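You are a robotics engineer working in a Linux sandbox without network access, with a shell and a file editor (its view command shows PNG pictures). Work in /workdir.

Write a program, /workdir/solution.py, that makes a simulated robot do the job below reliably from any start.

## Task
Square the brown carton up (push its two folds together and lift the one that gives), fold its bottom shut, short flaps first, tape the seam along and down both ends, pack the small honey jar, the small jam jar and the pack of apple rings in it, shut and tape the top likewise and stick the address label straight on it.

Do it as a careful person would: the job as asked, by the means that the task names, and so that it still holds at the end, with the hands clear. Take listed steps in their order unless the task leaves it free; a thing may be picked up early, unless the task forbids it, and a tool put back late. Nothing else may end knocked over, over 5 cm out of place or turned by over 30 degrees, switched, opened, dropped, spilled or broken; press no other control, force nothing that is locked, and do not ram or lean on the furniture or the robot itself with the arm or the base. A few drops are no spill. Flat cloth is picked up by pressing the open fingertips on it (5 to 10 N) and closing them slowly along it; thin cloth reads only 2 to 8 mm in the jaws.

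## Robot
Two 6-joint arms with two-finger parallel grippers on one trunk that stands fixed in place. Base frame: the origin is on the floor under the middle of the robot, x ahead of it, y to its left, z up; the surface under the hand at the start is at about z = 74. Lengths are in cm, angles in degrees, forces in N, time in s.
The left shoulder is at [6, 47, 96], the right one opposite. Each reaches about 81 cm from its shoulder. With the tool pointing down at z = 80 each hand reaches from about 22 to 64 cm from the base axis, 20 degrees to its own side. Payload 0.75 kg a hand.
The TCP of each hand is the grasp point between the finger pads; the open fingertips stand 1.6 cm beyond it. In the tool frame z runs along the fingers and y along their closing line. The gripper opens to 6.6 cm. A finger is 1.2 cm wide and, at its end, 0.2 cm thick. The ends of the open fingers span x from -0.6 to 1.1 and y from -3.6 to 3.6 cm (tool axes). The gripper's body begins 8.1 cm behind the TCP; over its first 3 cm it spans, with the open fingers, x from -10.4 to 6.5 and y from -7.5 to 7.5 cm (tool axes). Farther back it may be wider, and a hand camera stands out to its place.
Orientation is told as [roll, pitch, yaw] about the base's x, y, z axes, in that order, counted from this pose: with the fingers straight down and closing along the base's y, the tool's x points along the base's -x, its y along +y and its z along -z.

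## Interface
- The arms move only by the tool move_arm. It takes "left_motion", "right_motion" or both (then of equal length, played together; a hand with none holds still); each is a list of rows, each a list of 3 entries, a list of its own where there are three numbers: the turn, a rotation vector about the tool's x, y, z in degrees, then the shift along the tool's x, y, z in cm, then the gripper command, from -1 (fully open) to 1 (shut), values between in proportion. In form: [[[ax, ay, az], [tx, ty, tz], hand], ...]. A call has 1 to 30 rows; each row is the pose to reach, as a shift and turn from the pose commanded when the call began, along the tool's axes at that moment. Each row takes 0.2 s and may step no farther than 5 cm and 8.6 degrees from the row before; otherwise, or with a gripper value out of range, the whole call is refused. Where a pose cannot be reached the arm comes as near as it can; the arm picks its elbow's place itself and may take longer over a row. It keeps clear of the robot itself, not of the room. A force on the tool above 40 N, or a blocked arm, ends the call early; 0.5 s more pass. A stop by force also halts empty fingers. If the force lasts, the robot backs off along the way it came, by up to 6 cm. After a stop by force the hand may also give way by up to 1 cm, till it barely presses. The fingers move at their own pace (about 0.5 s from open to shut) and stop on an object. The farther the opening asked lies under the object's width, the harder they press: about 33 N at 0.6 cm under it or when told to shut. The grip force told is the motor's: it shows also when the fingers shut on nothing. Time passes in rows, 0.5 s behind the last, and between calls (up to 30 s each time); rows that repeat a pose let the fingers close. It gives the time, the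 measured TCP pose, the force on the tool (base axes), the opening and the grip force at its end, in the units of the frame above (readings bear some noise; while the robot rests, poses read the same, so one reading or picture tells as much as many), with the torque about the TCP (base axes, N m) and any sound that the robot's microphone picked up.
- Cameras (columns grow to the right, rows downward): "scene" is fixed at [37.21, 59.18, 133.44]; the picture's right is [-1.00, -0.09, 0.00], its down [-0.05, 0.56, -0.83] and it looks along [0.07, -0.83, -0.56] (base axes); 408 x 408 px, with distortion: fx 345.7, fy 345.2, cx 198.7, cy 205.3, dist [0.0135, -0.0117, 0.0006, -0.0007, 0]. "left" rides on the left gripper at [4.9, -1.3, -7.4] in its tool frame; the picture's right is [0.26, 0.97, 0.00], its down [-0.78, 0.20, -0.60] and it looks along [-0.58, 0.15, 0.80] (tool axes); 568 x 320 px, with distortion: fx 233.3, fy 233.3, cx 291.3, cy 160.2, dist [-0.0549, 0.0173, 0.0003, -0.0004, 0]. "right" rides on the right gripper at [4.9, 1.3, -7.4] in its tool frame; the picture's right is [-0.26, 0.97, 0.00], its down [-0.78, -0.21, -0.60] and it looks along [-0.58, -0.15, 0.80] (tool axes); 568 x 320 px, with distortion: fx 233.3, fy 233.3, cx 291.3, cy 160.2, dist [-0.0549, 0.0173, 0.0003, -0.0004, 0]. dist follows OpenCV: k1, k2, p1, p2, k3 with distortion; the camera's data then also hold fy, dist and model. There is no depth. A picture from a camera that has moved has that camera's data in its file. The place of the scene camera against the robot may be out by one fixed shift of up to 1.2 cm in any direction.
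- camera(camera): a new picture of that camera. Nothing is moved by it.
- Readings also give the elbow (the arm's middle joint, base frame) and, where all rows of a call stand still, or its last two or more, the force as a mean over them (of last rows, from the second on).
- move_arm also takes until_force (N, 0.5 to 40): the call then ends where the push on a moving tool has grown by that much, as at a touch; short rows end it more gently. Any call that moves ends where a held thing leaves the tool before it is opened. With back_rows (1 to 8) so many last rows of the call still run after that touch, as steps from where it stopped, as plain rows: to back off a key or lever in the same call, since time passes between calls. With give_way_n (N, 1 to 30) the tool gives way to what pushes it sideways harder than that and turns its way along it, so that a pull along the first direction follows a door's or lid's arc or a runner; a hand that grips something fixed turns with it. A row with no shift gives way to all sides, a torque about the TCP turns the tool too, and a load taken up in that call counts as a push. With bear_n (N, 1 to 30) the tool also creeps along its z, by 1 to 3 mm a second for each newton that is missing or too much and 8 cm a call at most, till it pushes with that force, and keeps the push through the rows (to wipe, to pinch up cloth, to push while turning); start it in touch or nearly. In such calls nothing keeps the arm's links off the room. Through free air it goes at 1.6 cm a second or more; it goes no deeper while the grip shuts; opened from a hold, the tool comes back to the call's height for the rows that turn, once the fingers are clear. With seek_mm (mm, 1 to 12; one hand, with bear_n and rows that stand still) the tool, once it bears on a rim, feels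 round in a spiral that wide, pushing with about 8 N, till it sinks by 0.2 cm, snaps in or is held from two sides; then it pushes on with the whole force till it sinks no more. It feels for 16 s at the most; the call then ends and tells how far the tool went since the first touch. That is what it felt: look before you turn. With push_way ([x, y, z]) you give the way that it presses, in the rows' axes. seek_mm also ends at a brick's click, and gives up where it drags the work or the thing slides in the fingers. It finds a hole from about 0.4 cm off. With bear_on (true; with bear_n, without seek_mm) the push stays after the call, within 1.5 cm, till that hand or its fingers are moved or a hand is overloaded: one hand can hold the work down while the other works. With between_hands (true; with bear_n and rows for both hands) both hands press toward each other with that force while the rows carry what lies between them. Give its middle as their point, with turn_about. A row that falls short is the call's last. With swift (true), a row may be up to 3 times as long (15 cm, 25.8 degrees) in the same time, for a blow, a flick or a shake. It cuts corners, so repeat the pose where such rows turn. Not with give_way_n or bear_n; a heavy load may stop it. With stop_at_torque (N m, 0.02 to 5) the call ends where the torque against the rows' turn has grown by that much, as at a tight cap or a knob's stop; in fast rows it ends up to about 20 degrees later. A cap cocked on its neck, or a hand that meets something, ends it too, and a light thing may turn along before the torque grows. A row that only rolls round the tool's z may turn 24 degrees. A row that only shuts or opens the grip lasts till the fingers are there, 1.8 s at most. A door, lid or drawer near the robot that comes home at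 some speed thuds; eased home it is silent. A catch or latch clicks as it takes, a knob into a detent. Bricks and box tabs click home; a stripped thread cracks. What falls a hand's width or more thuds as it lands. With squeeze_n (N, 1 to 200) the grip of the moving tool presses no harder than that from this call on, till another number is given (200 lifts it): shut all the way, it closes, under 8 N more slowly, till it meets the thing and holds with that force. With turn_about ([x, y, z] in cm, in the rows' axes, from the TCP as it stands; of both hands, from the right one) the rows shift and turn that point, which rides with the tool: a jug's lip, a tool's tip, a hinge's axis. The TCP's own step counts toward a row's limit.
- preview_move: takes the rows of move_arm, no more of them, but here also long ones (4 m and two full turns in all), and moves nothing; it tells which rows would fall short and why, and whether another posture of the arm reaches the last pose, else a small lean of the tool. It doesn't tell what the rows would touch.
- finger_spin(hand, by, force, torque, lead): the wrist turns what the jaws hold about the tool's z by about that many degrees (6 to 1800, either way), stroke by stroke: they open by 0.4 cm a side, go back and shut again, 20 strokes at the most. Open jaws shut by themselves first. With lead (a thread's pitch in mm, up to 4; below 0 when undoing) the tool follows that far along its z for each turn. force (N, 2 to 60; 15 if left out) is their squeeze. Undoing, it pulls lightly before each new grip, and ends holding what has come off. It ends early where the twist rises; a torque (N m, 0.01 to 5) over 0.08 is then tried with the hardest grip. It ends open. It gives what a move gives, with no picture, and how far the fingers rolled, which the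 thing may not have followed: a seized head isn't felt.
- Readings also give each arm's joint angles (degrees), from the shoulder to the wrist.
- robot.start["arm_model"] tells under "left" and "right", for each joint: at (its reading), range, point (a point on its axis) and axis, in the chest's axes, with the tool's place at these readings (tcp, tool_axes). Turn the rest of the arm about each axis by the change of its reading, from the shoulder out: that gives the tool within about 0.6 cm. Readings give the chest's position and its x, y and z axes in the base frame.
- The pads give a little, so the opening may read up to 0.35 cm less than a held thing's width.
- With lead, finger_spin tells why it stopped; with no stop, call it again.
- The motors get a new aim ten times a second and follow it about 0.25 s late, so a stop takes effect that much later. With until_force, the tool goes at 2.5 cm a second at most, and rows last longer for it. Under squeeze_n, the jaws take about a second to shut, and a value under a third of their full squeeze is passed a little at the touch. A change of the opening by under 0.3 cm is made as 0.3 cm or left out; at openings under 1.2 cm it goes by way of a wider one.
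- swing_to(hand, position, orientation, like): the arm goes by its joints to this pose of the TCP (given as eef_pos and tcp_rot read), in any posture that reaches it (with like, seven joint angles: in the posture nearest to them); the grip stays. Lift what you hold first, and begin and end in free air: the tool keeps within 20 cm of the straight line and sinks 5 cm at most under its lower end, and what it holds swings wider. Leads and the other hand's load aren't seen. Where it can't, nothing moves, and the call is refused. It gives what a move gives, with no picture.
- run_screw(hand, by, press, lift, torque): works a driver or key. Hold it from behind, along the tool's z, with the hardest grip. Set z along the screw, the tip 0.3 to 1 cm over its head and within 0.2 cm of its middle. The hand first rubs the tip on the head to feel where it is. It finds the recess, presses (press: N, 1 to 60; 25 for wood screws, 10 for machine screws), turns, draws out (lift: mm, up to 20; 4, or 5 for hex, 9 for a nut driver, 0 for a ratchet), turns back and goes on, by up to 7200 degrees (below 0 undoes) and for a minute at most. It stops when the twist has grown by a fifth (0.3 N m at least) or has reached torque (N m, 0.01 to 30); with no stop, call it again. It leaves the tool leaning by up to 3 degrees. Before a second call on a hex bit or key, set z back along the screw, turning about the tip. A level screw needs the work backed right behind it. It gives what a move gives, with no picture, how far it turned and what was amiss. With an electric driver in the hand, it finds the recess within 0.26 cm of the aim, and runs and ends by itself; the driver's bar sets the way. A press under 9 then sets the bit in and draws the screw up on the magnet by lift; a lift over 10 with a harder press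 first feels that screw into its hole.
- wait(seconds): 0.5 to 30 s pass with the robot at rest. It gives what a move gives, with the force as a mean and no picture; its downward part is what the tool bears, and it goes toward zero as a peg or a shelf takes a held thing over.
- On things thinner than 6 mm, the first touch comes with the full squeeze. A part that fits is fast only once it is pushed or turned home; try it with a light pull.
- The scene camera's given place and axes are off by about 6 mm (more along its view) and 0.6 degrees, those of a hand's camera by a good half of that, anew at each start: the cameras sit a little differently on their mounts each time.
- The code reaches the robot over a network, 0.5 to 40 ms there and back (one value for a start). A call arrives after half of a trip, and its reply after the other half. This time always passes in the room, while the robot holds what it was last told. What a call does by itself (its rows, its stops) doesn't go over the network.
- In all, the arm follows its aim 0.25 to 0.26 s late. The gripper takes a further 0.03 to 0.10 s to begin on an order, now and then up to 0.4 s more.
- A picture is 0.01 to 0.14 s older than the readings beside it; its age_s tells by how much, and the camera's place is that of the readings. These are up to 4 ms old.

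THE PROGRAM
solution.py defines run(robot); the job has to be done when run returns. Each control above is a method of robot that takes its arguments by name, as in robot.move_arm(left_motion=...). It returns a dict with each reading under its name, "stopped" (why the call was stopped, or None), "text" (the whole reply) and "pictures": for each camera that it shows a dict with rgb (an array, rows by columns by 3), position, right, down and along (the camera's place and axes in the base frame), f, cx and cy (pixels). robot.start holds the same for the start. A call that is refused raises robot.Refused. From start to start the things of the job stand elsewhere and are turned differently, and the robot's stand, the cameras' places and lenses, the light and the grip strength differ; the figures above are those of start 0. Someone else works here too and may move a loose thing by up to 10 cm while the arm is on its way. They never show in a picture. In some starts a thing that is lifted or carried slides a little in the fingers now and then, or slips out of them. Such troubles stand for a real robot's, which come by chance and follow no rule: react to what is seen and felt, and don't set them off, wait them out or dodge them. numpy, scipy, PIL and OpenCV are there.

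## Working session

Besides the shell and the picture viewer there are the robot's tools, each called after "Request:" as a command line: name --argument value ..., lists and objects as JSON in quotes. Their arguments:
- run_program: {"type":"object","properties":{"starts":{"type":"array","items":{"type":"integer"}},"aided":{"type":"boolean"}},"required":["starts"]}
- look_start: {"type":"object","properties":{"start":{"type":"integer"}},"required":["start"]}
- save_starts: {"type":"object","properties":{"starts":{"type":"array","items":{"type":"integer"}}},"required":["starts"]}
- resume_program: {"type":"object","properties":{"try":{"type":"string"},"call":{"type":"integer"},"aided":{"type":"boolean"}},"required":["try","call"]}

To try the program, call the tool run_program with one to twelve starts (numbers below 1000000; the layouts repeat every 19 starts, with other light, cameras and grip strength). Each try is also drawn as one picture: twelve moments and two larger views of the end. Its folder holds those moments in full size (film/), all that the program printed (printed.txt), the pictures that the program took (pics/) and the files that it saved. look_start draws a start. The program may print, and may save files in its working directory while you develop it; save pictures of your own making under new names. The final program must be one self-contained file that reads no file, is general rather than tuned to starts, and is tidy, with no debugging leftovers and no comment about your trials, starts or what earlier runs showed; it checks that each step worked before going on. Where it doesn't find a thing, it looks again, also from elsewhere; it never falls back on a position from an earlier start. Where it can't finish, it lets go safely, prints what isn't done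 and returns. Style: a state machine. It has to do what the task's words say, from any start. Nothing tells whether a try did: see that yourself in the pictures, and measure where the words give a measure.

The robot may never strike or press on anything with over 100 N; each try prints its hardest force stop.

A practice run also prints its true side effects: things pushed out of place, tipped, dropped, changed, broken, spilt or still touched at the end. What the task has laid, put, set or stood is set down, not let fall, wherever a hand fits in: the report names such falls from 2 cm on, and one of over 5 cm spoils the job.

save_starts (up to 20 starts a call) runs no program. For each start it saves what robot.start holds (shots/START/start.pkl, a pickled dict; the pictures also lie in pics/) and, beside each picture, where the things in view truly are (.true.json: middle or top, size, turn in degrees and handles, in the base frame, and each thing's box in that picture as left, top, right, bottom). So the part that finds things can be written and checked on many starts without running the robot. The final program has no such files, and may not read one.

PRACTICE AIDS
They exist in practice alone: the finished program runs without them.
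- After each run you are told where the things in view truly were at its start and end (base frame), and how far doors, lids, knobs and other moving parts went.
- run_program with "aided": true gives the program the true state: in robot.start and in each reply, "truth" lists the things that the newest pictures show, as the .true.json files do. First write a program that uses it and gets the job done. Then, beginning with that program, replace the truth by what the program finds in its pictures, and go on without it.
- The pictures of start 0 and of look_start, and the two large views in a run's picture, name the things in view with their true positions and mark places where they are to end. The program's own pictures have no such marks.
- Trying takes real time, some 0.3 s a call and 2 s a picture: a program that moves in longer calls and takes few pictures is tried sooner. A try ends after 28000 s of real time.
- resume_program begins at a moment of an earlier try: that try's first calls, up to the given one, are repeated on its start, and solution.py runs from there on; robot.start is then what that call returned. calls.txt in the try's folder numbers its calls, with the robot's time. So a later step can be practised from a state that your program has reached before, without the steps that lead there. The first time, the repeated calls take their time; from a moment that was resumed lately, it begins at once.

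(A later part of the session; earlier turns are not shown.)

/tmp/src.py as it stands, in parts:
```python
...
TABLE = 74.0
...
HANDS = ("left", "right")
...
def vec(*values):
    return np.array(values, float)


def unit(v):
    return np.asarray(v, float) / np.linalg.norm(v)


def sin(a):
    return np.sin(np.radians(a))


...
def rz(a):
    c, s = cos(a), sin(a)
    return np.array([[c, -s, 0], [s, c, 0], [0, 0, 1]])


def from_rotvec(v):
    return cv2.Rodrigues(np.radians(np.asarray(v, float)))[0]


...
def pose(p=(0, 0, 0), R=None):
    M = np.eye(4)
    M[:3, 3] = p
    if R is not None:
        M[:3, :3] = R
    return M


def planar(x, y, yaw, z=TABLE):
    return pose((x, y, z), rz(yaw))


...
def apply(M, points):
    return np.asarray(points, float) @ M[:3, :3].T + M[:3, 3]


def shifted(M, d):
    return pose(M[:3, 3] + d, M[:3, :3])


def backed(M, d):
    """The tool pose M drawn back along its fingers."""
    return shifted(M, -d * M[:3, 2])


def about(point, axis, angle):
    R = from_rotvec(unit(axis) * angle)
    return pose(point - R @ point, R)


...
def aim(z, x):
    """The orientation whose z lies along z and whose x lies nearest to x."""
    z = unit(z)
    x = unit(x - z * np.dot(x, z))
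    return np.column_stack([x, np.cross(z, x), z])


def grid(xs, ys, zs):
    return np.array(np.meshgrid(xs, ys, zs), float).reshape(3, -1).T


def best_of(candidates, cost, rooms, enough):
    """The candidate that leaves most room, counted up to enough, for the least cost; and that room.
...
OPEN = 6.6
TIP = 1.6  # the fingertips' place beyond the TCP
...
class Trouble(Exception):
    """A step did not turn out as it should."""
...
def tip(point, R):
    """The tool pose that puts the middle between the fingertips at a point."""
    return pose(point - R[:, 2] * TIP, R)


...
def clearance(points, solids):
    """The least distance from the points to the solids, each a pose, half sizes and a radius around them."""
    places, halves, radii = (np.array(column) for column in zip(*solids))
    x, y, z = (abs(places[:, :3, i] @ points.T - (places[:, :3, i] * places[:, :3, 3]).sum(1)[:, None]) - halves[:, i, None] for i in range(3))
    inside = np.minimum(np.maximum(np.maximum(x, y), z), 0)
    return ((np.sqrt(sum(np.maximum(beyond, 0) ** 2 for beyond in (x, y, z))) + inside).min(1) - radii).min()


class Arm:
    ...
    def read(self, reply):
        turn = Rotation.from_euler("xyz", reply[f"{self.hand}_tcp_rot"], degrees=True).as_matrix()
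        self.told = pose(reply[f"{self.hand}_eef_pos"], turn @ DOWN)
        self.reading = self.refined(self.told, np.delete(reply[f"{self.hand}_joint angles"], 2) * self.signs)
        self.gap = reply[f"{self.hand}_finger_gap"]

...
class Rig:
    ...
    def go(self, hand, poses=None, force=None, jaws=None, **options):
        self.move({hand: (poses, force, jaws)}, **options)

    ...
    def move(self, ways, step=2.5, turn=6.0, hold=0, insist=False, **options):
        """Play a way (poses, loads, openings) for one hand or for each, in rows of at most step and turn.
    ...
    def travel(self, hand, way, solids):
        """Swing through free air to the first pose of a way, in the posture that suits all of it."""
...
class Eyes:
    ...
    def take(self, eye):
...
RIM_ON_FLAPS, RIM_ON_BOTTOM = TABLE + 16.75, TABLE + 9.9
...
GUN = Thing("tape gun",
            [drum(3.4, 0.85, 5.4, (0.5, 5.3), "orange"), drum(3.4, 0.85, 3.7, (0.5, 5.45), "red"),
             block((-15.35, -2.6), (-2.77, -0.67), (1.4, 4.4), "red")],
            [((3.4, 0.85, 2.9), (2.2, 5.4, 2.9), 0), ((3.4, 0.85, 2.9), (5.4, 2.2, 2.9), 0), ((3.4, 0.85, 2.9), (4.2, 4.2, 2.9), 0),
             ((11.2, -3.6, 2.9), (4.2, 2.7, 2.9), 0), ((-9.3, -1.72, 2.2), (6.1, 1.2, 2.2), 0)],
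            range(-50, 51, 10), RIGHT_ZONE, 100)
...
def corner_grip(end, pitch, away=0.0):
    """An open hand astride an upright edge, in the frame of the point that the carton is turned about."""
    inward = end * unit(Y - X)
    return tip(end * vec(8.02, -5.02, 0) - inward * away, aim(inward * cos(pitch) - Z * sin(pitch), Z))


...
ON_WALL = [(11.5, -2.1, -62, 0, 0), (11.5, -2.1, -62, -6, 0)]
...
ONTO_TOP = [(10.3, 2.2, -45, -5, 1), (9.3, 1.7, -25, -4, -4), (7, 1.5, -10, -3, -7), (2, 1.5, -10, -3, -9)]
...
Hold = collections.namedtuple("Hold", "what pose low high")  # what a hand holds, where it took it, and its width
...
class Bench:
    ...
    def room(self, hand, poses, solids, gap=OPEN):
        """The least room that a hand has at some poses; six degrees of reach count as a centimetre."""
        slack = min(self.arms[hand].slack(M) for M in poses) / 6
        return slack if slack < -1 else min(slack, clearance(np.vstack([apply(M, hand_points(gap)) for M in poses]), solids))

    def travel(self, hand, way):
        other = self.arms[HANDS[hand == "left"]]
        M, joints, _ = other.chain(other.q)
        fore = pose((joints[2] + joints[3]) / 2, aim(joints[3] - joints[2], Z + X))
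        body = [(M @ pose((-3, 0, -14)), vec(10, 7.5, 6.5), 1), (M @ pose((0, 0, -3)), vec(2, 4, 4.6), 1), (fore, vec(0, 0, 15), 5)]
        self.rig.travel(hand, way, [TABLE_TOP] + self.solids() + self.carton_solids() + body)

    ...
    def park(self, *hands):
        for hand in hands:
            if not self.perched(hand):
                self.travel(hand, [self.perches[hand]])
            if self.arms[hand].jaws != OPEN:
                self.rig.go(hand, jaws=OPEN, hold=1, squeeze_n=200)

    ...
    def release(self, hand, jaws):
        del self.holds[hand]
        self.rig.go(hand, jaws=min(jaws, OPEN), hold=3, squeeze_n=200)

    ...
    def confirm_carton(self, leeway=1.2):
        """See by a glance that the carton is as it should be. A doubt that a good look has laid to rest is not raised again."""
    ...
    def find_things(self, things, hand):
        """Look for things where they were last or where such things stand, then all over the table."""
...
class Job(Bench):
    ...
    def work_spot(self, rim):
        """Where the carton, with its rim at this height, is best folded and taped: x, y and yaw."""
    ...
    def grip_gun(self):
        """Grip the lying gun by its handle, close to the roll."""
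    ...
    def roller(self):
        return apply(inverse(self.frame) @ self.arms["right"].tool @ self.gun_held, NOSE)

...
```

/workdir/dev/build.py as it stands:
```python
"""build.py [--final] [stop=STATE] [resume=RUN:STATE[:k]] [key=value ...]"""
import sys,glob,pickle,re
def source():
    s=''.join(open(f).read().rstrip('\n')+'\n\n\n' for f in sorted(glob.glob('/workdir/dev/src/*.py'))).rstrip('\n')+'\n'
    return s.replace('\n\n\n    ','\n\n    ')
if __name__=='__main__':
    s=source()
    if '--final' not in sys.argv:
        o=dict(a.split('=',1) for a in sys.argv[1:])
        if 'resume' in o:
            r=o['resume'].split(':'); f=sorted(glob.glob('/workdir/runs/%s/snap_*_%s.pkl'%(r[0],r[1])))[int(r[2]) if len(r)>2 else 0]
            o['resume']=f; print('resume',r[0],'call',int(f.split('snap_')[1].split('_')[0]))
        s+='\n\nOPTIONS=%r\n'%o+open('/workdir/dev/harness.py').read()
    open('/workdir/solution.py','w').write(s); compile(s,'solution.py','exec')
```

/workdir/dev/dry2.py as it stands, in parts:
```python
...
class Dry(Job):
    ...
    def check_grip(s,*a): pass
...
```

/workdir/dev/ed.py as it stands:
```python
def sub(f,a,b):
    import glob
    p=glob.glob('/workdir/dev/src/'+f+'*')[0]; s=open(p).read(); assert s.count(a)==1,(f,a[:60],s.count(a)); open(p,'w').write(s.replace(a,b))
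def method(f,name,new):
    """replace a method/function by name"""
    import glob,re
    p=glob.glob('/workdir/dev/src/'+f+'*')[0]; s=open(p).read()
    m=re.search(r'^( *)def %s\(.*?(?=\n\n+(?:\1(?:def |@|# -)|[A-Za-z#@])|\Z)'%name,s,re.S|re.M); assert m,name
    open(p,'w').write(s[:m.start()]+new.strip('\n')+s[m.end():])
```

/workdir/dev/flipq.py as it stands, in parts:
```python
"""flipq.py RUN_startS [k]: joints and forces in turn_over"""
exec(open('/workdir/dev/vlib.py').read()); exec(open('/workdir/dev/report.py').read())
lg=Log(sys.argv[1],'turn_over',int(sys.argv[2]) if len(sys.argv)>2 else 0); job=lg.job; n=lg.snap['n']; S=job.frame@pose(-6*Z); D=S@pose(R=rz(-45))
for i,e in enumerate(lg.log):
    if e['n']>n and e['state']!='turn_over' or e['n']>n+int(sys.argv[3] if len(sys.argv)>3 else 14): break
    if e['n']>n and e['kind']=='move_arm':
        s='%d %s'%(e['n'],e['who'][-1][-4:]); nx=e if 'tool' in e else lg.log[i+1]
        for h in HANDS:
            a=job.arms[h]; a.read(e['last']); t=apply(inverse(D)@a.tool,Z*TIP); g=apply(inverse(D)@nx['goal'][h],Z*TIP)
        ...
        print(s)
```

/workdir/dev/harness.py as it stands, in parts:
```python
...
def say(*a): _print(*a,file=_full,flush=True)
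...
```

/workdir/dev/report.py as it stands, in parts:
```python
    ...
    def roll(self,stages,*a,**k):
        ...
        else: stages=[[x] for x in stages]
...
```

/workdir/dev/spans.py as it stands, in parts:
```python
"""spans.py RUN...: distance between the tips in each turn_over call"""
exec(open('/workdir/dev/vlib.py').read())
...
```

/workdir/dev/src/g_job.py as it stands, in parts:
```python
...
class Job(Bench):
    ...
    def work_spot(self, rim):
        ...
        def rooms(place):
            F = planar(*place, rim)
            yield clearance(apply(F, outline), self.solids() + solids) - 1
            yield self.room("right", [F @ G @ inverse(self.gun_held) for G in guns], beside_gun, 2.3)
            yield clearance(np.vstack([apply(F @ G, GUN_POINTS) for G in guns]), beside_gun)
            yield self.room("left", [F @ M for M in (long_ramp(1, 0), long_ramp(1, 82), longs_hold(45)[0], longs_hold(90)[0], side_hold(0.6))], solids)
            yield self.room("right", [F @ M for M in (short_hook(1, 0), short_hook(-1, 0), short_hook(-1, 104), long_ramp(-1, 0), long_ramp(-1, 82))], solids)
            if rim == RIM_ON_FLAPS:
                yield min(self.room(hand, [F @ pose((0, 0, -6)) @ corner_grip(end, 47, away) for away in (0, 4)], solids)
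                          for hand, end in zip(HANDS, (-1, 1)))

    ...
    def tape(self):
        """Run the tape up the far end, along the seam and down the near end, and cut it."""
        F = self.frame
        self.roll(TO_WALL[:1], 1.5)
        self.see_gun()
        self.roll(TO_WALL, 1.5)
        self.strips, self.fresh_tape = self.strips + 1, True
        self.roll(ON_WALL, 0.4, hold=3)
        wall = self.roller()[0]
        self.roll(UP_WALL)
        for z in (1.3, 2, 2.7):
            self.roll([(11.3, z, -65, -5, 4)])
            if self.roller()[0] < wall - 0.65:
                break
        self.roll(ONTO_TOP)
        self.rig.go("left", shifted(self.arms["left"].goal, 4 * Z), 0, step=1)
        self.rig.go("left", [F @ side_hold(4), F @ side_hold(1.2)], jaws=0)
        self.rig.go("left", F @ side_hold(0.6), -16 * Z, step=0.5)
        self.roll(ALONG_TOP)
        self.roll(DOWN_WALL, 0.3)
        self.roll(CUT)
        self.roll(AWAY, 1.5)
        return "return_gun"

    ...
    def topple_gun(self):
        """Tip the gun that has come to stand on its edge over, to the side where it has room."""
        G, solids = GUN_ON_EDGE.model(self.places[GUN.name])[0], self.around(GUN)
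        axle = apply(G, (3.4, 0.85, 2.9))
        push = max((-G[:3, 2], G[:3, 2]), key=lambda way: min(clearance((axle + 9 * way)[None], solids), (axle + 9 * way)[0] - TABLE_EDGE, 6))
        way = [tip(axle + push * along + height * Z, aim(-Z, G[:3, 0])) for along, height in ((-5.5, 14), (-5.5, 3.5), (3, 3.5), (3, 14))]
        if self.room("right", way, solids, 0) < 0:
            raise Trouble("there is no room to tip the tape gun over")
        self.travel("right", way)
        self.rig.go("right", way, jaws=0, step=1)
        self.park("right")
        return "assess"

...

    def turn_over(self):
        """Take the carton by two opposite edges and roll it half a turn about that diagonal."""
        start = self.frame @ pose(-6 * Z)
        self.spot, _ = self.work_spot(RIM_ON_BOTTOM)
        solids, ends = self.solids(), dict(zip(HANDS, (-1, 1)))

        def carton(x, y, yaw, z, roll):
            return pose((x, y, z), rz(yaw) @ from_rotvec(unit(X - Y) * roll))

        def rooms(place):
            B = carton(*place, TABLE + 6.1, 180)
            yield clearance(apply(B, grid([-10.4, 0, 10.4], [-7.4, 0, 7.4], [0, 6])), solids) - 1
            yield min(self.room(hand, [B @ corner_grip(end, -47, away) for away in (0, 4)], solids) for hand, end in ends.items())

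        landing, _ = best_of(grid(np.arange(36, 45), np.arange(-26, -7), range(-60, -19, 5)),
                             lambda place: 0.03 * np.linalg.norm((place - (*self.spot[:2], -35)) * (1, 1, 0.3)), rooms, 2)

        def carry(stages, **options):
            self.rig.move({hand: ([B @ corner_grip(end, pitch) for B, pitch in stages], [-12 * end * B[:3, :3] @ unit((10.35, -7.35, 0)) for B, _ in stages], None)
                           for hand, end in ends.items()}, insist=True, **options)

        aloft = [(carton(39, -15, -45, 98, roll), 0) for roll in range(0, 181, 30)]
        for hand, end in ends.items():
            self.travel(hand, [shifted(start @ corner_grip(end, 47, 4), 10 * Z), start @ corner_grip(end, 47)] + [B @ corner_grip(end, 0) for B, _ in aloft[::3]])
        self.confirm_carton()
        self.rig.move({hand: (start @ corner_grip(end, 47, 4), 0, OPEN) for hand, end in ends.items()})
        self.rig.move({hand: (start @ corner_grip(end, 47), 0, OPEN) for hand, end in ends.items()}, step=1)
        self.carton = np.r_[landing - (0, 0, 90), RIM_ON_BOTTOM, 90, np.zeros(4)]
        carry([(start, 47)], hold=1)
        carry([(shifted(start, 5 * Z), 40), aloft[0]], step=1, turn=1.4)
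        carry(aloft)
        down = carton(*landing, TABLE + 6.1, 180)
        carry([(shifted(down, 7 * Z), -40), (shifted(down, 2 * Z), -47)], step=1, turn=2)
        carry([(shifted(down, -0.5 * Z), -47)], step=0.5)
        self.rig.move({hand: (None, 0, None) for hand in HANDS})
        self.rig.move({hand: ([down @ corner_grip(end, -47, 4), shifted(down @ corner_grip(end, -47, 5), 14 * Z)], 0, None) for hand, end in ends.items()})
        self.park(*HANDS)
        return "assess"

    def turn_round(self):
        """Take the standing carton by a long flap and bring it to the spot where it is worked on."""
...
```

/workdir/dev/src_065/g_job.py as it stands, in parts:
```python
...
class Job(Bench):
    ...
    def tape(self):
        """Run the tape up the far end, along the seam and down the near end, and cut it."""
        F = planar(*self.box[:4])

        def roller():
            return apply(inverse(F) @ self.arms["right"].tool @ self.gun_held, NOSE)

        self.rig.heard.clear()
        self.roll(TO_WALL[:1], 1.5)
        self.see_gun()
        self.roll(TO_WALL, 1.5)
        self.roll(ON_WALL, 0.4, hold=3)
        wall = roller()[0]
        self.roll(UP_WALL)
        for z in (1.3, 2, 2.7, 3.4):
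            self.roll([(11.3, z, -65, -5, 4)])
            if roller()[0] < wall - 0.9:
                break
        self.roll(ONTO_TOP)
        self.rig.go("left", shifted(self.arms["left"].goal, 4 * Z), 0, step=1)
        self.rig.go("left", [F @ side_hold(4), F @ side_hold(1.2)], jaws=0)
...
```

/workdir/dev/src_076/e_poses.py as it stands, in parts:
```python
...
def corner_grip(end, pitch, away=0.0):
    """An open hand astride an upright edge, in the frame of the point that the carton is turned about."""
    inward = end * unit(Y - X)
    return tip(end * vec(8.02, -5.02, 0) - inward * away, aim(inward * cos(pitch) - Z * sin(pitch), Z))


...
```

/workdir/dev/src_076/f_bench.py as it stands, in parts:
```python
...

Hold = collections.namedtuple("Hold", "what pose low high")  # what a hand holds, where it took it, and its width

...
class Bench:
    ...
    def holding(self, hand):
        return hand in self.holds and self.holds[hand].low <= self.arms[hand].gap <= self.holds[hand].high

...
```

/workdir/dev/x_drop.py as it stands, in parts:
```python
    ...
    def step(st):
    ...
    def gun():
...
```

```bash
cd /workdir && python3 - <<'EOF'
exec(open('/workdir/dev/ed.py').read())
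sub('e','''    return tip(end * vec(8.02, -5.02, 0) - inward * away, aim(''','''    return tip(end * vec(8.02, -5.02, 0) - inward * (away + 0.8 * max(sin(pitch), 0)), aim(''')
sub('g','corner_grip(end, 47, away) for away in (0, 4)], solids)','corner_grip(end, 40, away) for away in (0, 4)], solids)')
method('g','turn_over','''
    def turn_over(self):
        """Take the carton by two opposite edges and roll it half a turn about that diagonal."""
        start = self.frame @ pose(-6 * Z)
        self.spot, _ = self.work_spot(RIM_ON_BOTTOM)
        solids, ends = self.solids(), dict(zip(HANDS, (-1, 1)))

        def carton(x, y, yaw, z, roll):
            return pose((x, y, z), rz(yaw) @ from_rotvec(unit(X - Y) * roll))

        def rooms(place):
            B = carton(*place, TABLE + 6.1, 180)
            yield clearance(apply(B, grid([-10.4, 0, 10.4], [-7.4, 0, 7.4], [0, 6])), solids) - 1
            yield min(self.room(hand, [B @ corner_grip(end, -47, away) for away in (0, 4)], solids) for hand, end in ends.items())

        landing, _ = best_of(grid(np.arange(36, 45), np.arange(-26, -7), range(-60, -19, 5)),
                             lambda place: 0.03 * np.linalg.norm((place - (*self.spot[:2], -35)) * (1, 1, 0.3)), rooms, 2)

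        def carry(stages, squeeze=12, lead=0.0, **options):
            """The far-reaching left arm has little strength to spare; where it leads, the right one helps to lift it."""
            self.rig.move({hand: ([shifted(B @ corner_grip(end, pitch), -end * lead * Z) for B, pitch in stages],
                                  [-squeeze * end * B[:3, :3] @ unit((10.35, -7.35, 0)) for B, _ in stages], None)
                           for hand, end in ends.items()}, insist=True, **options)
            if np.linalg.norm(np.subtract(*(apply(self.arms[hand].tool, TIP * Z) for hand in HANDS))) < 17.8:
                raise Trouble("the carton is not between the hands")

        aloft = [(carton(39, -15, -45, 98, roll), 0) for roll in range(0, 181, 30)]
        for hand, end in ends.items():
            self.travel(hand, [shifted(start @ corner_grip(end, 40, 4), 10 * Z), start @ corner_grip(end, 40)] + [B @ corner_grip(end, 0) for B, _ in aloft[::3]])
        self.confirm_carton()
        self.rig.move({hand: (start @ corner_grip(end, 40, 3.4), 0, OPEN) for hand, end in ends.items()})
        self.rig.move({hand: (start @ corner_grip(end, 40), 0, OPEN) for hand, end in ends.items()}, step=1)
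        carry([(start, 40)], 10, hold=1)
        carry([(shifted(start, 1.3 * Z), 40), (shifted(start, 5 * Z), 32)], 10, 1.3, step=0.7, turn=2)
        carry(aloft[:1], step=1, turn=2)
        self.carton = np.r_[landing - (0, 0, 90), RIM_ON_BOTTOM, 90, np.zeros(4)]
        carry(aloft)
        down = carton(*landing, TABLE + 6.1, 180)
        carry([(shifted(down, 7 * Z), -40), (shifted(down, 2 * Z), -47)], step=1, turn=2)
        carry([(shifted(down, -0.5 * Z), -47)], step=0.5)
        self.rig.move({hand: (None, 0, None) for hand in HANDS})
        self.rig.move({hand: ([down @ corner_grip(end, -47, 4), shifted(down @ corner_grip(end, -47, 5), 14 * Z)], 0, None) for hand, end in ends.items()})
        self.park(*HANDS)
        return "assess"
''')
EOF
python3 dev/build.py resume=076_start201:turn_over quiet=1 stop=choose_good
```

```text
resume 076_start201 call 403
```

Request:
resume_program --try "076_start201" --call 403 --aided true

```text
start 201: the program ran to its end; ended at 680 s after 40 calls; force stops 0; side effects: none; picture: runs/079_start201/film.png
truly, at the start (base frame, cm): brown carton middle [50.2, -0.7, 74.2], turned -99.0 degrees; small honey jar middle [44.8, 21.6, 78.2], turned -119.0 degrees; brown carton inside top [46.0, -0.1, 81.3], turned -99.0 degrees; small jam jar middle [38.4, 25.1, 78.2], turned -119.0 degrees; pack of apple rings middle [31.9, 28.6, 78.3], turned -119.0 degrees; address label middle [57.1, 20.6, 81.5], turned -75.0 degrees; brown carton back bottom flap middle [39.8, -13.3, 75.1], turned to 0.0 degrees (shut 90.0, open 0.0); brown carton front bottom flap middle [41.9, 0.6, 74.2], turned to 0.0 degrees (shut 90.0, open 0.0); brown carton right bottom flap middle [39.7, -16.3, 74.4],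 turned to -0.0 degrees (shut 90.0, open 0.0); brown carton left bottom flap middle [42.7, 3.5, 74.8], turned to 0.0 degrees (shut 90.0, open 0.0); brown carton back wall middle [48.1, -14.5, 75.1], turned to 178.0 degrees (shut 90.0, open 0.0); farm goods board middle [38.4, 25.1, 74.4], turned -119.0 degrees; brown carton right wall middle [47.7, -17.5, 74.4], turned to 2.0 degrees (shut 90.0, open 0.0); brown carton left wall middle [50.6, 2.3, 74.8], turned to 2.0 degrees (shut 90.0, open 0.0); brown carton back top flap middle [56.4, -15.8, 75.1], turned to 0.0 degrees (shut 90.0, open 0.0); brown carton right top flap middle [55.6, -18.7, 74.4], turned to -0.0 degrees (shut 90.0, open 0.0)
truly, at the end (base frame, cm): brown carton middle [45.0, -12.1, 79.0], turned -50.0 degrees; small honey jar middle [44.8, 21.6, 78.2], turned -119.0 degrees; brown carton inside top [39.5, -16.8, 74.8], turned -50.0 degrees; small jam jar middle [38.4, 25.1, 78.2], turned -119.0 degrees; pack of apple rings middle [31.9, 28.6, 78.3], turned -119.0 degrees; address label middle [57.1, 20.6, 81.5], turned -75.0 degrees; brown carton left top flap middle [32.9, -9.1, 87.0], turned to 0.0 degrees (shut 90.0, open 0.0); farm goods board middle [38.4, 25.1, 74.4], turned -119.0 degrees; brown carton front top flap middle [45.0, -12.1, 87.4], turned to -0.2 degrees (shut 90.0, open 0.0); label feeder middle [60.5, 21.5, 77.7], turned -75.0 degrees; brown carton left wall middle [32.9, -9.1, 79.0], turned to 89.7 degrees (shut 90.0, open 0.0); brown carton right top flap middle [46.2, -24.6, 87.0], turned to -0.0 degrees (shut 90.0, open 0.0); brown carton back top flap middle [34.1, -21.5, 87.4], turned to -0.2 degrees (shut 90.0, open 0.0); brown carton left bottom flap middle [35.3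, -11.8, 74.6], turned to 89.9 degrees (shut 90.0, open 0.0); brown carton front bottom flap middle [42.3, -14.5, 74.2], turned to 90.2 degrees (shut 90.0, open 0.0); brown carton back wall middle [34.1, -21.5, 79.0], turned to 90.3 degrees (shut 90.0, open 0.0)
truly, parts that move: brown carton back bottom flap turns from 90 (shut) to 0 (open) degrees: 0 at the start, 0 to 90.3 on the way, 90.2 at the end; brown carton front bottom flap turns from 90 (shut) to 0 (open) degrees: 0 at the start, 0 to 90.3 on the way, 90.2 at the end; brown carton right bottom flap turns from 90 (shut) to 0 (open) degrees: -0 at the start, -0 to 90 on the way, 89.9 at the end; brown carton left bottom flap turns from 90 (shut) to 0 (open) degrees: 0 at the start, 0 to 90 on the way, 89.9 at the end; brown carton back wall turns from 90 (shut) to 0 (open) degrees: 178 at the start, 90.1 to 178 on the way, 90.3 at the end; brown carton right wall turns from 90 (shut) to 0 (open) degrees: 2 at the start, 2 to 89.9 on the way, 89.7 at the end; brown carton left wall turns from 90 (shut) to 0 (open) degrees: 2 at the start, 2 to 89.9 on the way, 89.7 at the end; brown carton back top flap turns from 90 (shut) to 0 (open) degrees: 0 at the start, -0.3 to 1.9 on the way, -0.2 at the end
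```

```bash
cd /workdir; cat runs/079_start201/full.txt | cut -c1-220; python3 dev/flipq.py 079_start201 0 18
```

```text
420 1m turn_over>assess
     moved 421 brown carton (34 -22 86) (44 -22 79) -132.0 90
425 1m assess>turn_round true(38.4 -16.8 -132.4)(90 -0 -0 2 0)
438 1m turn_round>assess
     moved 439 brown carton (44 -22 79) (45 -12 79) -50.0 90
443 1m assess>choose_good true(39.2 -16.8 -49.4)(90 -0 -0 -0 0)
407 1950 | (-13.2 -2.2 -0.2) miss(-0.0 -0.1 -0.2) F(1 3 3) q(-44 44 77 -62 46 -84) g6.6 | (13.1 2.2 -0.1) miss(-0.0 0.1 -0.1) F(1 2 2) q(-1 16 129 70 54 45) g6.6
408 1951 | (-10.0 -2.2 -0.5) miss(-0.3 -0.0 -0.5) F(-8 -10 3) q(-47 48 70 -59 45 -91) g6.6 | (9.9 2.3 -0.0) miss(0.2 0.2 -0.0) F(3 -6 3) q(5 17 128 73 50 47) g6.6
409 1952 | (-9.9 -2.0 -0.1) miss(-0.2 0.2 -0.1) F(-18 -10 -2) q(-47 47 69 -58 45 -91) g6.6 | (9.9 2.5 0.2) miss(0.1 0.3 0.2) F(13 10 -4) q(5 16 128 74 50 47) g6.6
410 1953 | (-9.6 -2.2 5.5) miss(-0.0 -0.1 -0.8) F(-3 8 -2) q(-46 43 72 -67 48 -86) g6.6 | (9.8 2.3 3.6) miss(0.2 0.2 -0.1) F(9 9 -6) q(2 14 128 77 58 45) g6.6
411 1954 | (-11.7 -4.6 12.6) miss(0.1 0.0 -0.6) F(-6 3 -5) q(-45 34 98 -123 58 -38) g6.6 | (5.9 2.9 13.1) miss(0.2 0.3 -0.1) F(16 -0 2) q(2 23 119 92 89 39) g6.6
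412 1956 | (-12.6 -0.3 12.1) miss(-0.2 0.3 -0.9) F(-13 1 -5) q(-41 39 89 -118 58 130) g6.6 | (6.5 -1.4 13.3) miss(0.0 0.0 -0.1) F(13 2 2) q(2 17 128 92 88 -139) g6.6
413 1956 | (-12.6 -0.2 12.4) miss(-0.1 0.3 -0.8) F(-13 0 -5) q(-42 39 89 -118 58 136) g6.6 | (6.5 -1.6 13.1) miss(0.0 -0.0 -0.1) F(13 -1 2) q(3 17 129 92 89 -146) g6.6
414 1958 | (-10.5 -1.6 -3.1) miss(-0.2 0.3 -0.4) F(-21 -10 2) q(-51 46 75 -48 31 69) g6.6 | (8.8 -1.2 -2.8) miss(0.2 0.2 -0.1) F(14 0 3) q(11 20 125 61 50 -132) g6.6
415 1959 | (-10.4 -1.3 -3.6) miss(-0.1 0.7 1.6) F(-25 -6 19) q(-51 46 76 -52 29 74) g6.6 | (8.9 -1.0 -4.5) miss(0.3 0.3 0.6) F(27 -1 21) q(10 23 125 64 49 -137) g6.6
416 1960 | (-10.8 -1.4 -5.3) miss(-0.4 0.5 -0.1) F(-2 3 4) q(-51 48 76 -52 28 73) g6.6 | (8.7 -1.0 -5.2) miss(0.1 0.3 0.0) F(4 -2 5) q(10 24 125 65 49 -137) g6.6
417 1961 | (-15.3 -3.4 8.6) miss(-0.1 -0.1 -0.7) F(0 -1 -5) q(-48 28 83 -39 40 61) g6.6 | (13.5 -0.1 9.4) miss(0.1 0.0 0.1) F(-0 0 -4) q(2 3 119 46 69 -115) g6.6
```

```bash
cd /workdir && grep -n "heard\|\.low\|\.high\|Hold(" dev/src/*.py dev/report.py dev/vlib.py dev/dry2.py dev/dryfetch.py | cut -c1-170; python3 - <<'EOF'
exec(open('/workdir/dev/ed.py').read())
sub('f','''Hold = collections.namedtuple("Hold", "what pose low high")  # what a hand holds, where it took it, and its width''',
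'''Hold = collections.namedtuple("Hold", "what pose least")  # what a hand holds, where it took it, and its least width''')
method('f','grip','''
    def grip(self, hand, what, squeeze, least, most):
        """Shut a hand on something of a known width."""
        self.holds[hand] = Hold(what, self.arms[hand].goal, least)
        self.rig.go(hand, jaws=0, hold=6, squeeze_n=squeeze)
        if self.arms[hand].gap > most:
            self.release(hand, OPEN)
            raise Trouble(f"the {hand} hand has not met the {what} as it should")
        self.check_grip(hand)
''')
sub('f','self.holds[hand].low <= self.arms[hand].gap <= self.holds[hand].high','self.arms[hand].gap >= self.holds[hand].least')
sub('g','''        self.strips, self.fresh_tape = self.strips + 1, True
        self.roll(ON_WALL, 0.4, hold=3)
        wall = self.roller()[0]
''','''        self.rig.heard.clear()
        self.roll(ON_WALL, 0.4, hold=3)
        if self.arms["right"].gap > 2.55:
            raise Trouble("the tape gun has twisted between the fingers")
        wall = self.roller()[0]
''')
sub('g','''        self.roll(ONTO_TOP)
''','''        self.roll(ONTO_TOP)
        if "rip" not in self.rig.heard:
            raise Trouble("no tape is heard to unwind")
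        self.strips, self.fresh_tape = self.strips + 1, True
''')
sub('g','''        """Tip the gun that has come to stand on its edge over, to the side where it has room."""''',
'''        """Tip the gun that has come to stand on its edge over, to the side where it has room. A push that rises does not slide it."""''')
sub('g','((-5.5, 14), (-5.5, 3.5), (3, 3.5), (3, 14))','((-6, 14), (-6, 1), (-3.5, 1), (3, 5.5), (3, 14))')
sub('g','''        self.rig.go("right", way, jaws=0, step=1)
        self.park("right")''','''        self.rig.go("right", way, jaws=0, step=0.7)
        self.park("right")''')
EOF
grep -n "holds" dev/report.py dev/vlib.py dev/dry2.py dev/dryfetch.py | cut -c1-200;  ls runs/076_start211/snap_04[2-8]*; python3 dev/build.py resume=076_start211:topple_gun quiet=1 stop=press_shut minutes=25
```

```text
dev/src/b_robot.py:209:        self.heard = []
dev/src/b_robot.py:219:            if line.startswith("heard:"):
dev/src/b_robot.py:220:                self.heard += [sound.strip() for sound in line[6:].split(",")]
dev/src/f_bench.py:117:        self.holds[hand] = Hold(what, self.arms[hand].goal, low, high)
dev/src/f_bench.py:122:        return hand in self.holds and self.holds[hand].low <= self.arms[hand].gap <= self.holds[hand].high
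dev/report.py:19:    if 'visits' in snap: job.visits.update(snap['visits']); job.good=next((t for t in GOODS if t.name==snap['good']),None); job.holds={h:Hold(*v) for h,v
dev/report.py:47:    if state=='tape': s+=' '+px.heard; px.heard=''
dev/report.py:67:        for x in stages: rr(self,x,*a,**k); px.heard+='%.1f|'%self.roller()[2]
dev/report.py:19:    if 'visits' in snap: job.visits.update(snap['visits']); job.good=next((t for t in GOODS if t.name==snap['good']),None); job.holds={h:Hold(*v) for h,v in snap['holds'].items()}
runs/076_start211/snap_0424_assess.pkl
runs/076_start211/snap_0429_fetch_gun.pkl
runs/076_start211/snap_0471_topple_gun.pkl
runs/076_start211/snap_0477_assess.pkl
runs/076_start211/snap_0482_fetch_gun.pkl
resume 076_start211 call 471
```

```bash
cd /workdir && python3 - <<'EOF'
exec(open('/workdir/dev/ed.py').read())
sub('g','((-6, 14), (-6, 1), (-3.5, 1), (3, 5.5), (3, 14))','((-6, 14), (-6, 1), (-4.5, 1), (2, 4.6), (6, 5), (6, 14))')
EOF
sed -i 's/Hold(\*v)/Hold(*v[:3])/' dev/report.py; python3 dev/build.py resume=076_start211:topple_gun quiet=1 stop=press_shut minutes=25
```

```text
resume 076_start211 call 471
```

Request:
resume_program --try "076_start211" --call 471 --aided true

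```text
start 211: the program ran to its end; ended at 923 s after 116 calls; force stops 2, the hardest at 46 N; side effects: none; picture: runs/080_start211/film.png
truly, at the start (base frame, cm): small honey jar middle [46.8, 2.5, 78.2], turned -99.0 degrees; brown carton inside top [46.1, -19.0, 81.3], turned -117.0 degrees; small jam jar middle [39.6, 3.6, 78.2], turned -99.0 degrees; pack of apple rings middle [32.3, 4.8, 78.3], turned -99.0 degrees; address label middle [56.6, -0.8, 81.5], turned -88.0 degrees; farm goods board middle [39.6, 3.6, 74.4], turned -99.0 degrees; brown carton back bottom flap middle [35.9, -29.5, 75.1], turned to 0.0 degrees (shut 90.0, open 0.0); brown carton front bottom flap middle [42.3, -17.1, 74.2], turned to 0.0 degrees (shut 90.0, open 0.0); brown carton left bottom flap middle [44.1, -14.6, 74.8], turned to 0.0 degrees (shut 90.0, open 0.0); brown carton right bottom flap middle [34.9, -32.4, 74.4], turned to -0.0 degrees (shut 90.0, open 0.0); brown carton back wall middle [43.4, -33.4, 75.1], turned to 178.0 degrees (shut 90.0, open 0.0); brown carton left wall middle [51.2, -18.3, 74.8], turned to 2.0 degrees (shut 90.0, open 0.0); brown carton right wall middle [42.0, -36.1, 74.4], turned to 2.0 degrees (shut 90.0, open 0.0); label feeder middle [60.1, -0.6, 77.7], turned -88.0 degrees; brown carton left top flap middle [58.3, -22.0, 74.8], turned to 0.0 degrees (shut 90.0, open 0.0); brown carton back top flap middle [50.8, -37.2, 75.1], turned to 0.0 degrees (shut 90.0, open 0.0)
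truly, at the end (base frame, cm): brown carton middle [34.6, -22.5, 85.9], turned -51.0 degrees; small honey jar middle [46.8, 2.5, 78.2], turned -99.0 degrees; brown carton inside top [40.1, -17.9, 90.1], turned -51.0 degrees; small jam jar middle [39.6, 3.6, 78.2], turned -99.0 degrees; pack of apple rings middle [32.3, 4.8, 78.3], turned -99.0 degrees; address label middle [56.6, -0.8, 81.5], turned -88.0 degrees; brown carton left bottom flap middle [35.9, -12.8, 90.3], turned to 90.0 degrees (shut 90.0, open 0.0); brown carton left wall middle [33.7, -10.0, 85.9], turned to 89.9 degrees (shut 90.0, open 0.0); farm goods board middle [39.6, 3.6, 74.4], turned -99.0 degrees; brown carton back bottom flap middle [42.9, -15.6, 90.7], turned to 90.3 degrees (shut 90.0, open 0.0); brown carton right bottom flap middle [44.3, -23.0, 90.3], turned to 90.0 degrees (shut 90.0, open 0.0); brown carton back wall middle [45.7, -13.4, 85.9], turned to 90.1 degrees (shut 90.0, open 0.0); brown carton right wall middle [46.6, -25.8, 85.9], turned to 89.9 degrees (shut 90.0, open 0.0); brown carton front bottom flap middle [37.3, -20.2, 90.7], turned to 90.3 degrees (shut 90.0, open 0.0); label feeder middle [60.1, -0.6, 77.7], turned -88.0 degrees; brown carton left top flap middle [33.7, -10.0, 77.9], turned to 0.0 degrees (shut 90.0, open 0.0)
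truly, parts that move: brown carton back bottom flap turns from 90 (shut) to 0 (open) degrees: 0 at the start, -1.4 to 90.3 on the way, 90.3 at the end; brown carton front bottom flap turns from 90 (shut) to 0 (open) degrees: 0 at the start, 0 to 90.4 on the way, 90.3 at the end; brown carton left bottom flap turns from 90 (shut) to 0 (open) degrees: 0 at the start, -0.1 to 102.4 on the way, 90 at the end; brown carton right bottom flap turns from 90 (shut) to 0 (open) degrees: -0 at the start, -0.3 to 104.1 on the way, 90 at the end; brown carton back wall turns from 90 (shut) to 0 (open) degrees: 178 at the start, 45 to 178 on the way, 90.1 at the end; brown carton left wall turns from 90 (shut) to 0 (open) degrees: 2 at the start, 2 to 135 on the way, 89.9 at the end; brown carton right wall turns from 90 (shut) to 0 (open) degrees: 2 at the start, 2 to 135 on the way, 89.9 at the end; brown carton left top flap turns from 90 (shut) to 0 (open) degrees: 0 at the start, 0 to 0 on the way, 0 at the end
```

```bash
cd /workdir; cat runs/080_start211/full.txt | cut -c1-200
```

```text
476 0m topple_gun>assess
     moved 477 brown carton (36 -11 86) (35 -22 86) -51.0 90
481 0m assess>fetch_gun true(40.2 -18.0 -50.7)(90 90 90 90 90) ERR(-0.0 -0.1 -0.1 0.0)(-0 -32 -1 -32 0)
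     moved 489 red tape gun (43 -51 79) (47 -61 77) 21.0 0
529 2m fetch_gun>return_gun
536 3m return_gun>assess
541 3m assess>fetch_gun true(40.2 -18.0 -50.7)(90 90 90 90 90) ERR(-0.0 -0.1 0.0 -0.0)(-0 -26 -1 -6 0)
     moved 546 red tape gun (47 -61 77) (54 -57 77) 23.0 0
582 4m fetch_gun>assess
587 5m assess>press_shut true(40.2 -18.0 -50.7)(90 90 90 90 90) ERR(-0.0 -0.1 -0.1 0.0)(-0 -23 -1 -2 0)
```

```bash
cd /workdir; cat dev/x_drop.py | head -40; ls runs/076_start208/snap_0[01]*
```

```text
def experiment(job,px):
    s=job; rng=np.random.default_rng(int(px.start['left_eef_pos'][0]*100)); t0=time.time()
    def step(st):
        px.state=st; new=s.step(st); report(job,px,st,new,time.time()-t0); pickle.dump(px.log,open('log.pkl','wb')); return new
    def gun():
        t=px.seen['red tape gun']; return '%s yaw %.0f tilt %.0f'%(f1(apply(job.dev_T,t['centre'])),t['yaw'],t.get('tilt',0))
    ff=type(s).find_fallen
    def g(self,*a):
        k=ff(self,*a); say('   found',FALLEN_GUNS.index(k),f1(s.places[GUN.name]),'true',gun(),'home',f1(s.gun_home[:3])); return k
    type(s).find_fallen=g
    step('survey'); step('take_stock')
    for k in range(3):
        px.state='drop'; F=planar(39,-17,-50,RIM_ON_FLAPS if rng.random()<.5 else RIM_ON_BOTTOM)
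        M=s.grip_gun(); ahead=M[:3,0]; top=shifted(M,25*Z+6*ahead); mode=rng.integers(4)
        s.rig.go("right",[shifted(M,13*Z+4*ahead),top],3*Z,step=1)
        if mode:
            s.rig.go("right",about(top[:3,3],np.cross(Z,ahead),-25)@top); s.rig.go("right",hold=6,squeeze_n=200)
            way=s.arms['right'].glide_way(s.arms['right'].goal,F@gun_at(17,8,0)@inverse(gun_in_hand(HANGING)))
            s.rig.glide('right',way[max(1,int(len(way)*mode/3)-1)])
        say('DROP',mode,f0(s.arms['right'].tool[:3,3]))
        s.rig.go('right',jaws=OPEN,hold=4,squeeze_n=200)
        state='recover'; s.visits.clear()
        for i in range(14):
            state=step(state)
            if state not in('recover','assess','fetch_gun','return_gun','take_stock') or state=='assess' and not s.gun_fallen: break
        say('RESULT',k,'OK' if not s.gun_fallen else 'FAIL',gun()); _print(k,'OK' if not s.gun_fallen else 'FAIL')
        if s.gun_fallen or time.time()-t0>1700: break
runs/076_start208/snap_0000_survey.pkl
runs/076_start208/snap_0071_take_stock.pkl
runs/076_start208/snap_0113_assess.pkl
runs/076_start208/snap_0118_align.pkl
runs/076_start208/snap_0132_assess.pkl
runs/076_start208/snap_0137_align.pkl
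runs/076_start208/snap_0137_square.pkl
runs/076_start208/snap_0151_overbend.pkl
runs/076_start208/snap_0165_assess.pkl
runs/076_start208/snap_0170_stand_up.pkl
runs/076_start208/snap_0190_assess.pkl
runs/076_start208/snap_0195_fold_short.pkl
```

```bash
cd /workdir && python3 - <<'EOF'
s=open('dev/x_drop.py').read()
a=s.index("        px.state='drop'"); b=s.index("        state='recover'")
s=s[:a]+'''        px.state='drop'; s.find_things([GUN],'right'); M=s.grip_gun(); s.rig.go('right',hold=4,squeeze_n=200); G=planar(*s.places[GUN.name])
        way=[shifted(about(apply(G,(3.4,6.25,0)),G[:3,0],-t)@M,0.3*Z) for t in np.linspace(0,78,10)]
        try: s.rig.go('right',way,step=1,turn=3)
        except Trouble as e: say('setup',e)
        s.rig.go('right',jaws=OPEN,hold=4,squeeze_n=200); s.rig.go('right',backed(s.arms['right'].goal,6),step=1); s.eyes.take('scene'); s.eyes.take('right'); say('STOOD',gun())
'''+s[b:]
s=s.replace("'fetch_gun','return_gun'","'fetch_gun','topple_gun','return_gun'").replace('range(3)','range(2)').replace('range(14)','range(16)')
s=s.replace("    step('survey'); step('take_stock')\n","    step('survey'); step('take_stock')\n")
open('dev/x_edge.py','w').write(s)
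EOF
python3 dev/build.py exp=dev/x_edge.py quiet=1 minutes=30
```

```text
(no output)
```

Request:
run_program --starts '[211,210,204]' --aided true

```text
start 211: the program ran to its end; ended at 247 s after 190 calls; force stops 0; side effects: none; picture: runs/081_start211/film.png
truly, at the start (base frame, cm): small honey jar middle [46.8, 2.5, 78.2], turned -99.0 degrees; brown carton inside top [46.1, -19.0, 81.3], turned -117.0 degrees; small jam jar middle [39.6, 3.6, 78.2], turned -99.0 degrees; pack of apple rings middle [32.3, 4.8, 78.3], turned -99.0 degrees; address label middle [56.6, -0.8, 81.5], turned -88.0 degrees; farm goods board middle [39.6, 3.6, 74.4], turned -99.0 degrees; brown carton back bottom flap middle [35.9, -29.5, 75.1], turned to 0.0 degrees (shut 90.0, open 0.0); brown carton front bottom flap middle [42.3, -17.1, 74.2], turned to 0.0 degrees (shut 90.0, open 0.0); brown carton left bottom flap middle [44.1, -14.6, 74.8], turned to 0.0 degrees (shut 90.0, open 0.0); brown carton right bottom flap middle [34.9, -32.4, 74.4], turned to -0.0 degrees (shut 90.0, open 0.0); brown carton back wall middle [43.4, -33.4, 75.1], turned to 178.0 degrees (shut 90.0, open 0.0); brown carton left wall middle [51.2, -18.3, 74.8], turned to 2.0 degrees (shut 90.0, open 0.0); brown carton right wall middle [42.0, -36.1, 74.4], turned to 2.0 degrees (shut 90.0, open 0.0); label feeder middle [60.1, -0.6, 77.7], turned -88.0 degrees; brown carton left top flap middle [58.3, -22.0, 74.8], turned to 0.0 degrees (shut 90.0, open 0.0); brown carton back top flap middle [50.8, -37.2, 75.1], turned to 0.0 degrees (shut 90.0, open 0.0)
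truly, at the end (base frame, cm): small honey jar middle [46.8, 2.5, 78.2], turned -99.0 degrees; brown carton inside top [46.1, -19.0, 81.3], turned -117.0 degrees; small jam jar middle [39.6, 3.6, 78.2], turned -99.0 degrees; pack of apple rings middle [32.3, 4.8, 78.3], turned -99.0 degrees; address label middle [56.6, -0.8, 81.5], turned -88.0 degrees; farm goods board middle [39.6, 3.6, 74.4], turned -99.0 degrees; label feeder middle [60.1, -0.6, 77.7], turned -88.0 degrees; brown carton left bottom flap middle [44.1, -14.6, 74.8], turned to 0.0 degrees (shut 90.0, open 0.0); brown carton front bottom flap middle [42.3, -17.1, 74.2], turned to 0.0 degrees (shut 90.0, open 0.0)
truly, parts that move: brown carton back bottom flap turns from 90 (shut) to 0 (open) degrees: 0 at the start, 0 to 0 on the way, 0 at the end; brown carton front bottom flap turns from 90 (shut) to 0 (open) degrees: 0 at the start, 0 to 0 on the way, 0 at the end; brown carton left bottom flap turns from 90 (shut) to 0 (open) degrees: 0 at the start, 0 to 0 on the way, 0 at the end; brown carton right bottom flap turns from 90 (shut) to 0 (open) degrees: -0 at the start, -0 to -0 on the way, -0 at the end; brown carton back wall turns from 90 (shut) to 0 (open) degrees: 178 at the start, 178 to 178 on the way, 178 at the end; brown carton left wall turns from 90 (shut) to 0 (open) degrees: 2 at the start, 2 to 2 on the way, 2 at the end; brown carton right wall turns from 90 (shut) to 0 (open) degrees: 2 at the start, 2 to 2 on the way, 2 at the end; brown carton left top flap turns from 90 (shut) to 0 (open) degrees: 0 at the start, 0 to 0 on the way, 0 at the end
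0 OK
1 OK

start 210: the program ran to its end; ended at 250 s after 187 calls; force stops 0; side effects: none; picture: runs/081_start210/film.png
truly, at the start (base frame, cm): brown carton middle [49.2, -13.9, 74.2], turned -112.0 degrees; small honey jar middle [34.6, 4.4, 78.2], turned -168.0 degrees; brown carton inside top [45.3, -12.3, 81.3], turned -112.0 degrees; small jam jar middle [33.1, 11.5, 78.2], turned -168.0 degrees; pack of apple rings middle [31.5, 18.7, 78.3], turned -168.0 degrees; address label middle [53.9, 9.0, 81.5], turned -63.0 degrees; brown carton front bottom flap middle [41.5, -10.7, 74.2], turned to 0.0 degrees (shut 90.0, open 0.0); brown carton back bottom flap middle [36.2, -23.7, 75.1], turned to 0.0 degrees (shut 90.0, open 0.0); brown carton left bottom flap middle [43.0, -8.1, 74.8], turned to 0.0 degrees (shut 90.0, open 0.0); brown carton back wall middle [43.9, -26.8, 75.1], turned to 178.0 degrees (shut 90.0, open 0.0); brown carton left wall middle [50.4, -11.1, 74.8], turned to 2.0 degrees (shut 90.0, open 0.0); farm goods board middle [33.1, 11.5, 74.4], turned -168.0 degrees; brown carton left top flap middle [57.8, -14.1, 74.8], turned to 0.0 degrees (shut 90.0, open 0.0); brown carton front top flap middle [57.0, -17.1, 74.2], turned to 0.0 degrees (shut 90.0, open 0.0); brown carton back top flap middle [51.7, -30.0, 75.1], turned to 0.0 degrees (shut 90.0, open 0.0); label feeder middle [57.0, 10.6, 77.7], turned -63.0 degrees
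truly, at the end (base frame, cm): brown carton middle [49.2, -13.9, 74.2], turned -112.0 degrees; small honey jar middle [34.6, 4.4, 78.2], turned -168.0 degrees; brown carton inside top [45.3, -12.3, 81.3], turned -112.0 degrees; small jam jar middle [33.1, 11.5, 78.2], turned -168.0 degrees; pack of apple rings middle [31.5, 18.7, 78.3], turned -168.0 degrees; address label middle [53.9, 9.0, 81.5], turned -63.0 degrees; red tape gun middle [44.3, -46.0, 76.9], turned 6.0 degrees; brown carton back wall middle [43.9, -26.8, 75.1], turned to 178.0 degrees (shut 90.0, open 0.0); brown carton back top flap middle [51.7, -30.0, 75.1], turned to 0.0 degrees (shut 90.0, open 0.0); brown carton back bottom flap middle [36.2, -23.7, 75.1], turned to 0.0 degrees (shut 90.0, open 0.0); brown carton front top flap middle [57.0, -17.1, 74.2], turned to 0.0 degrees (shut 90.0, open 0.0); brown carton front bottom flap middle [41.5, -10.7, 74.2], turned to 0.0 degrees (shut 90.0, open 0.0); brown carton left wall middle [50.4, -11.1, 74.8], turned to 2.0 degrees (shut 90.0, open 0.0); brown carton left top flap middle [57.8, -14.1, 74.8], turned to 0.0 degrees (shut 90.0, open 0.0); farm goods board middle [33.1, 11.5, 74.4], turned -168.0 degrees; brown carton left bottom flap middle [43.0, -8.1, 74.8], turned to 0.0 degrees (shut 90.0, open 0.0)
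truly, parts that move: brown carton front bottom flap turns from 90 (shut) to 0 (open) degrees: 0 at the start, 0 to 0 on the way, 0 at the end; brown carton back bottom flap turns from 90 (shut) to 0 (open) degrees: 0 at the start, 0 to 0 on the way, 0 at the end; brown carton left bottom flap turns from 90 (shut) to 0 (open) degrees: 0 at the start, 0 to 0 on the way, 0 at the end; brown carton back wall turns from 90 (shut) to 0 (open) degrees: 178 at the start, 178 to 178 on the way, 178 at the end; brown carton left wall turns from 90 (shut) to 0 (open) degrees: 2 at the start, 2 to 2 on the way, 2 at the end; brown carton left top flap turns from 90 (shut) to 0 (open) degrees: 0 at the start, 0 to 0 on the way, 0 at the end; brown carton front top flap turns from 90 (shut) to 0 (open) degrees: 0 at the start, 0 to 0 on the way, 0 at the end; brown carton back top flap turns from 90 (shut) to 0 (open) degrees: 0 at the start, 0 to 0 on the way, 0 at the end
0 OK
1 OK

start 204: the program ran to its end; ended at 249 s after 190 calls; force stops 0; side effects: none; picture: runs/081_start204/film.png
truly, at the start (base frame, cm): small honey jar middle [43.7, 7.9, 78.2], turned -118.0 degrees; brown carton inside top [47.7, -9.1, 81.3], turned -116.0 degrees; small jam jar middle [37.3, 11.4, 78.2], turned -118.0 degrees; pack of apple rings middle [30.8, 14.9, 78.3], turned -118.0 degrees; address label middle [54.2, 8.3, 81.5], turned -81.0 degrees; brown carton back bottom flap middle [37.8, -19.8, 75.1], turned to 0.0 degrees (shut 90.0, open 0.0); brown carton right bottom flap middle [36.9, -22.7, 74.4], turned to -0.0 degrees (shut 90.0, open 0.0); brown carton front bottom flap middle [44.0, -7.3, 74.2], turned to 0.0 degrees (shut 90.0, open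 0.0); farm goods board middle [37.3, 11.4, 74.4], turned -118.0 degrees; brown carton left bottom flap middle [45.7, -4.7, 74.8], turned to 0.0 degrees (shut 90.0, open 0.0); brown carton back wall middle [45.4, -23.5, 75.1], turned to 178.0 degrees (shut 90.0, open 0.0); brown carton right wall middle [44.0, -26.2, 74.4], turned to 2.0 degrees (shut 90.0, open 0.0); brown carton left wall middle [52.8, -8.2, 74.8], turned to 2.0 degrees (shut 90.0, open 0.0); brown carton back top flap middle [52.9, -27.2, 75.1], turned to 0.0 degrees (shut 90.0, open 0.0); brown carton right top flap middle [51.2, -29.7, 74.4], turned to -0.0 degrees (shut 90.0, open 0.0); brown carton front top flap middle [59.1, -14.6, 74.2], turned to 0.0 degrees (shut 90.0, open 0.0)
truly, at the end (base frame, cm): brown carton middle [51.5, -10.9, 74.2], turned -116.0 degrees; small honey jar middle [43.7, 7.9, 78.2], turned -118.0 degrees; brown carton inside top [47.7, -9.1, 81.3], turned -116.0 degrees; small jam jar middle [37.3, 11.4, 78.2], turned -118.0 degrees; pack of apple rings middle [30.8, 14.9, 78.3], turned -118.0 degrees; address label middle [54.2, 8.3, 81.5], turned -81.0 degrees; farm goods board middle [37.3, 11.4, 74.4], turned -118.0 degrees; label feeder middle [57.7, 8.9, 77.7], turned -81.0 degrees; brown carton left bottom flap middle [45.7, -4.7, 74.8], turned to 0.0 degrees (shut 90.0, open 0.0); brown carton front bottom flap middle [44.0, -7.3, 74.2], turned to 0.0 degrees (shut 90.0, open 0.0); brown carton left wall middle [52.8, -8.2, 74.8], turned to 2.0 degrees (shut 90.0, open 0.0); red tape gun middle [44.6, -46.2, 76.9], turned 18.0 degrees; brown carton left top flap middle [60.0, -11.7, 74.8], turned to 0.0 degrees (shut 90.0, open 0.0)
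truly, parts that move: brown carton back bottom flap turns from 90 (shut) to 0 (open) degrees: 0 at the start, 0 to 0 on the way, 0 at the end; brown carton right bottom flap turns from 90 (shut) to 0 (open) degrees: -0 at the start, -0 to -0 on the way, -0 at the end; brown carton front bottom flap turns from 90 (shut) to 0 (open) degrees: 0 at the start, 0 to 0 on the way, 0 at the end; brown carton left bottom flap turns from 90 (shut) to 0 (open) degrees: 0 at the start, 0 to 0 on the way, 0 at the end; brown carton back wall turns from 90 (shut) to 0 (open) degrees: 178 at the start, 178 to 178 on the way, 178 at the end; brown carton right wall turns from 90 (shut) to 0 (open) degrees: 2 at the start, 2 to 2 on the way, 2 at the end; brown carton left wall turns from 90 (shut) to 0 (open) degrees: 2 at the start, 2 to 2 on the way, 2 at the end; brown carton back top flap turns from 90 (shut) to 0 (open) degrees: 0 at the start, 0 to 0 on the way, 0 at the end
0 OK
1 OK
```

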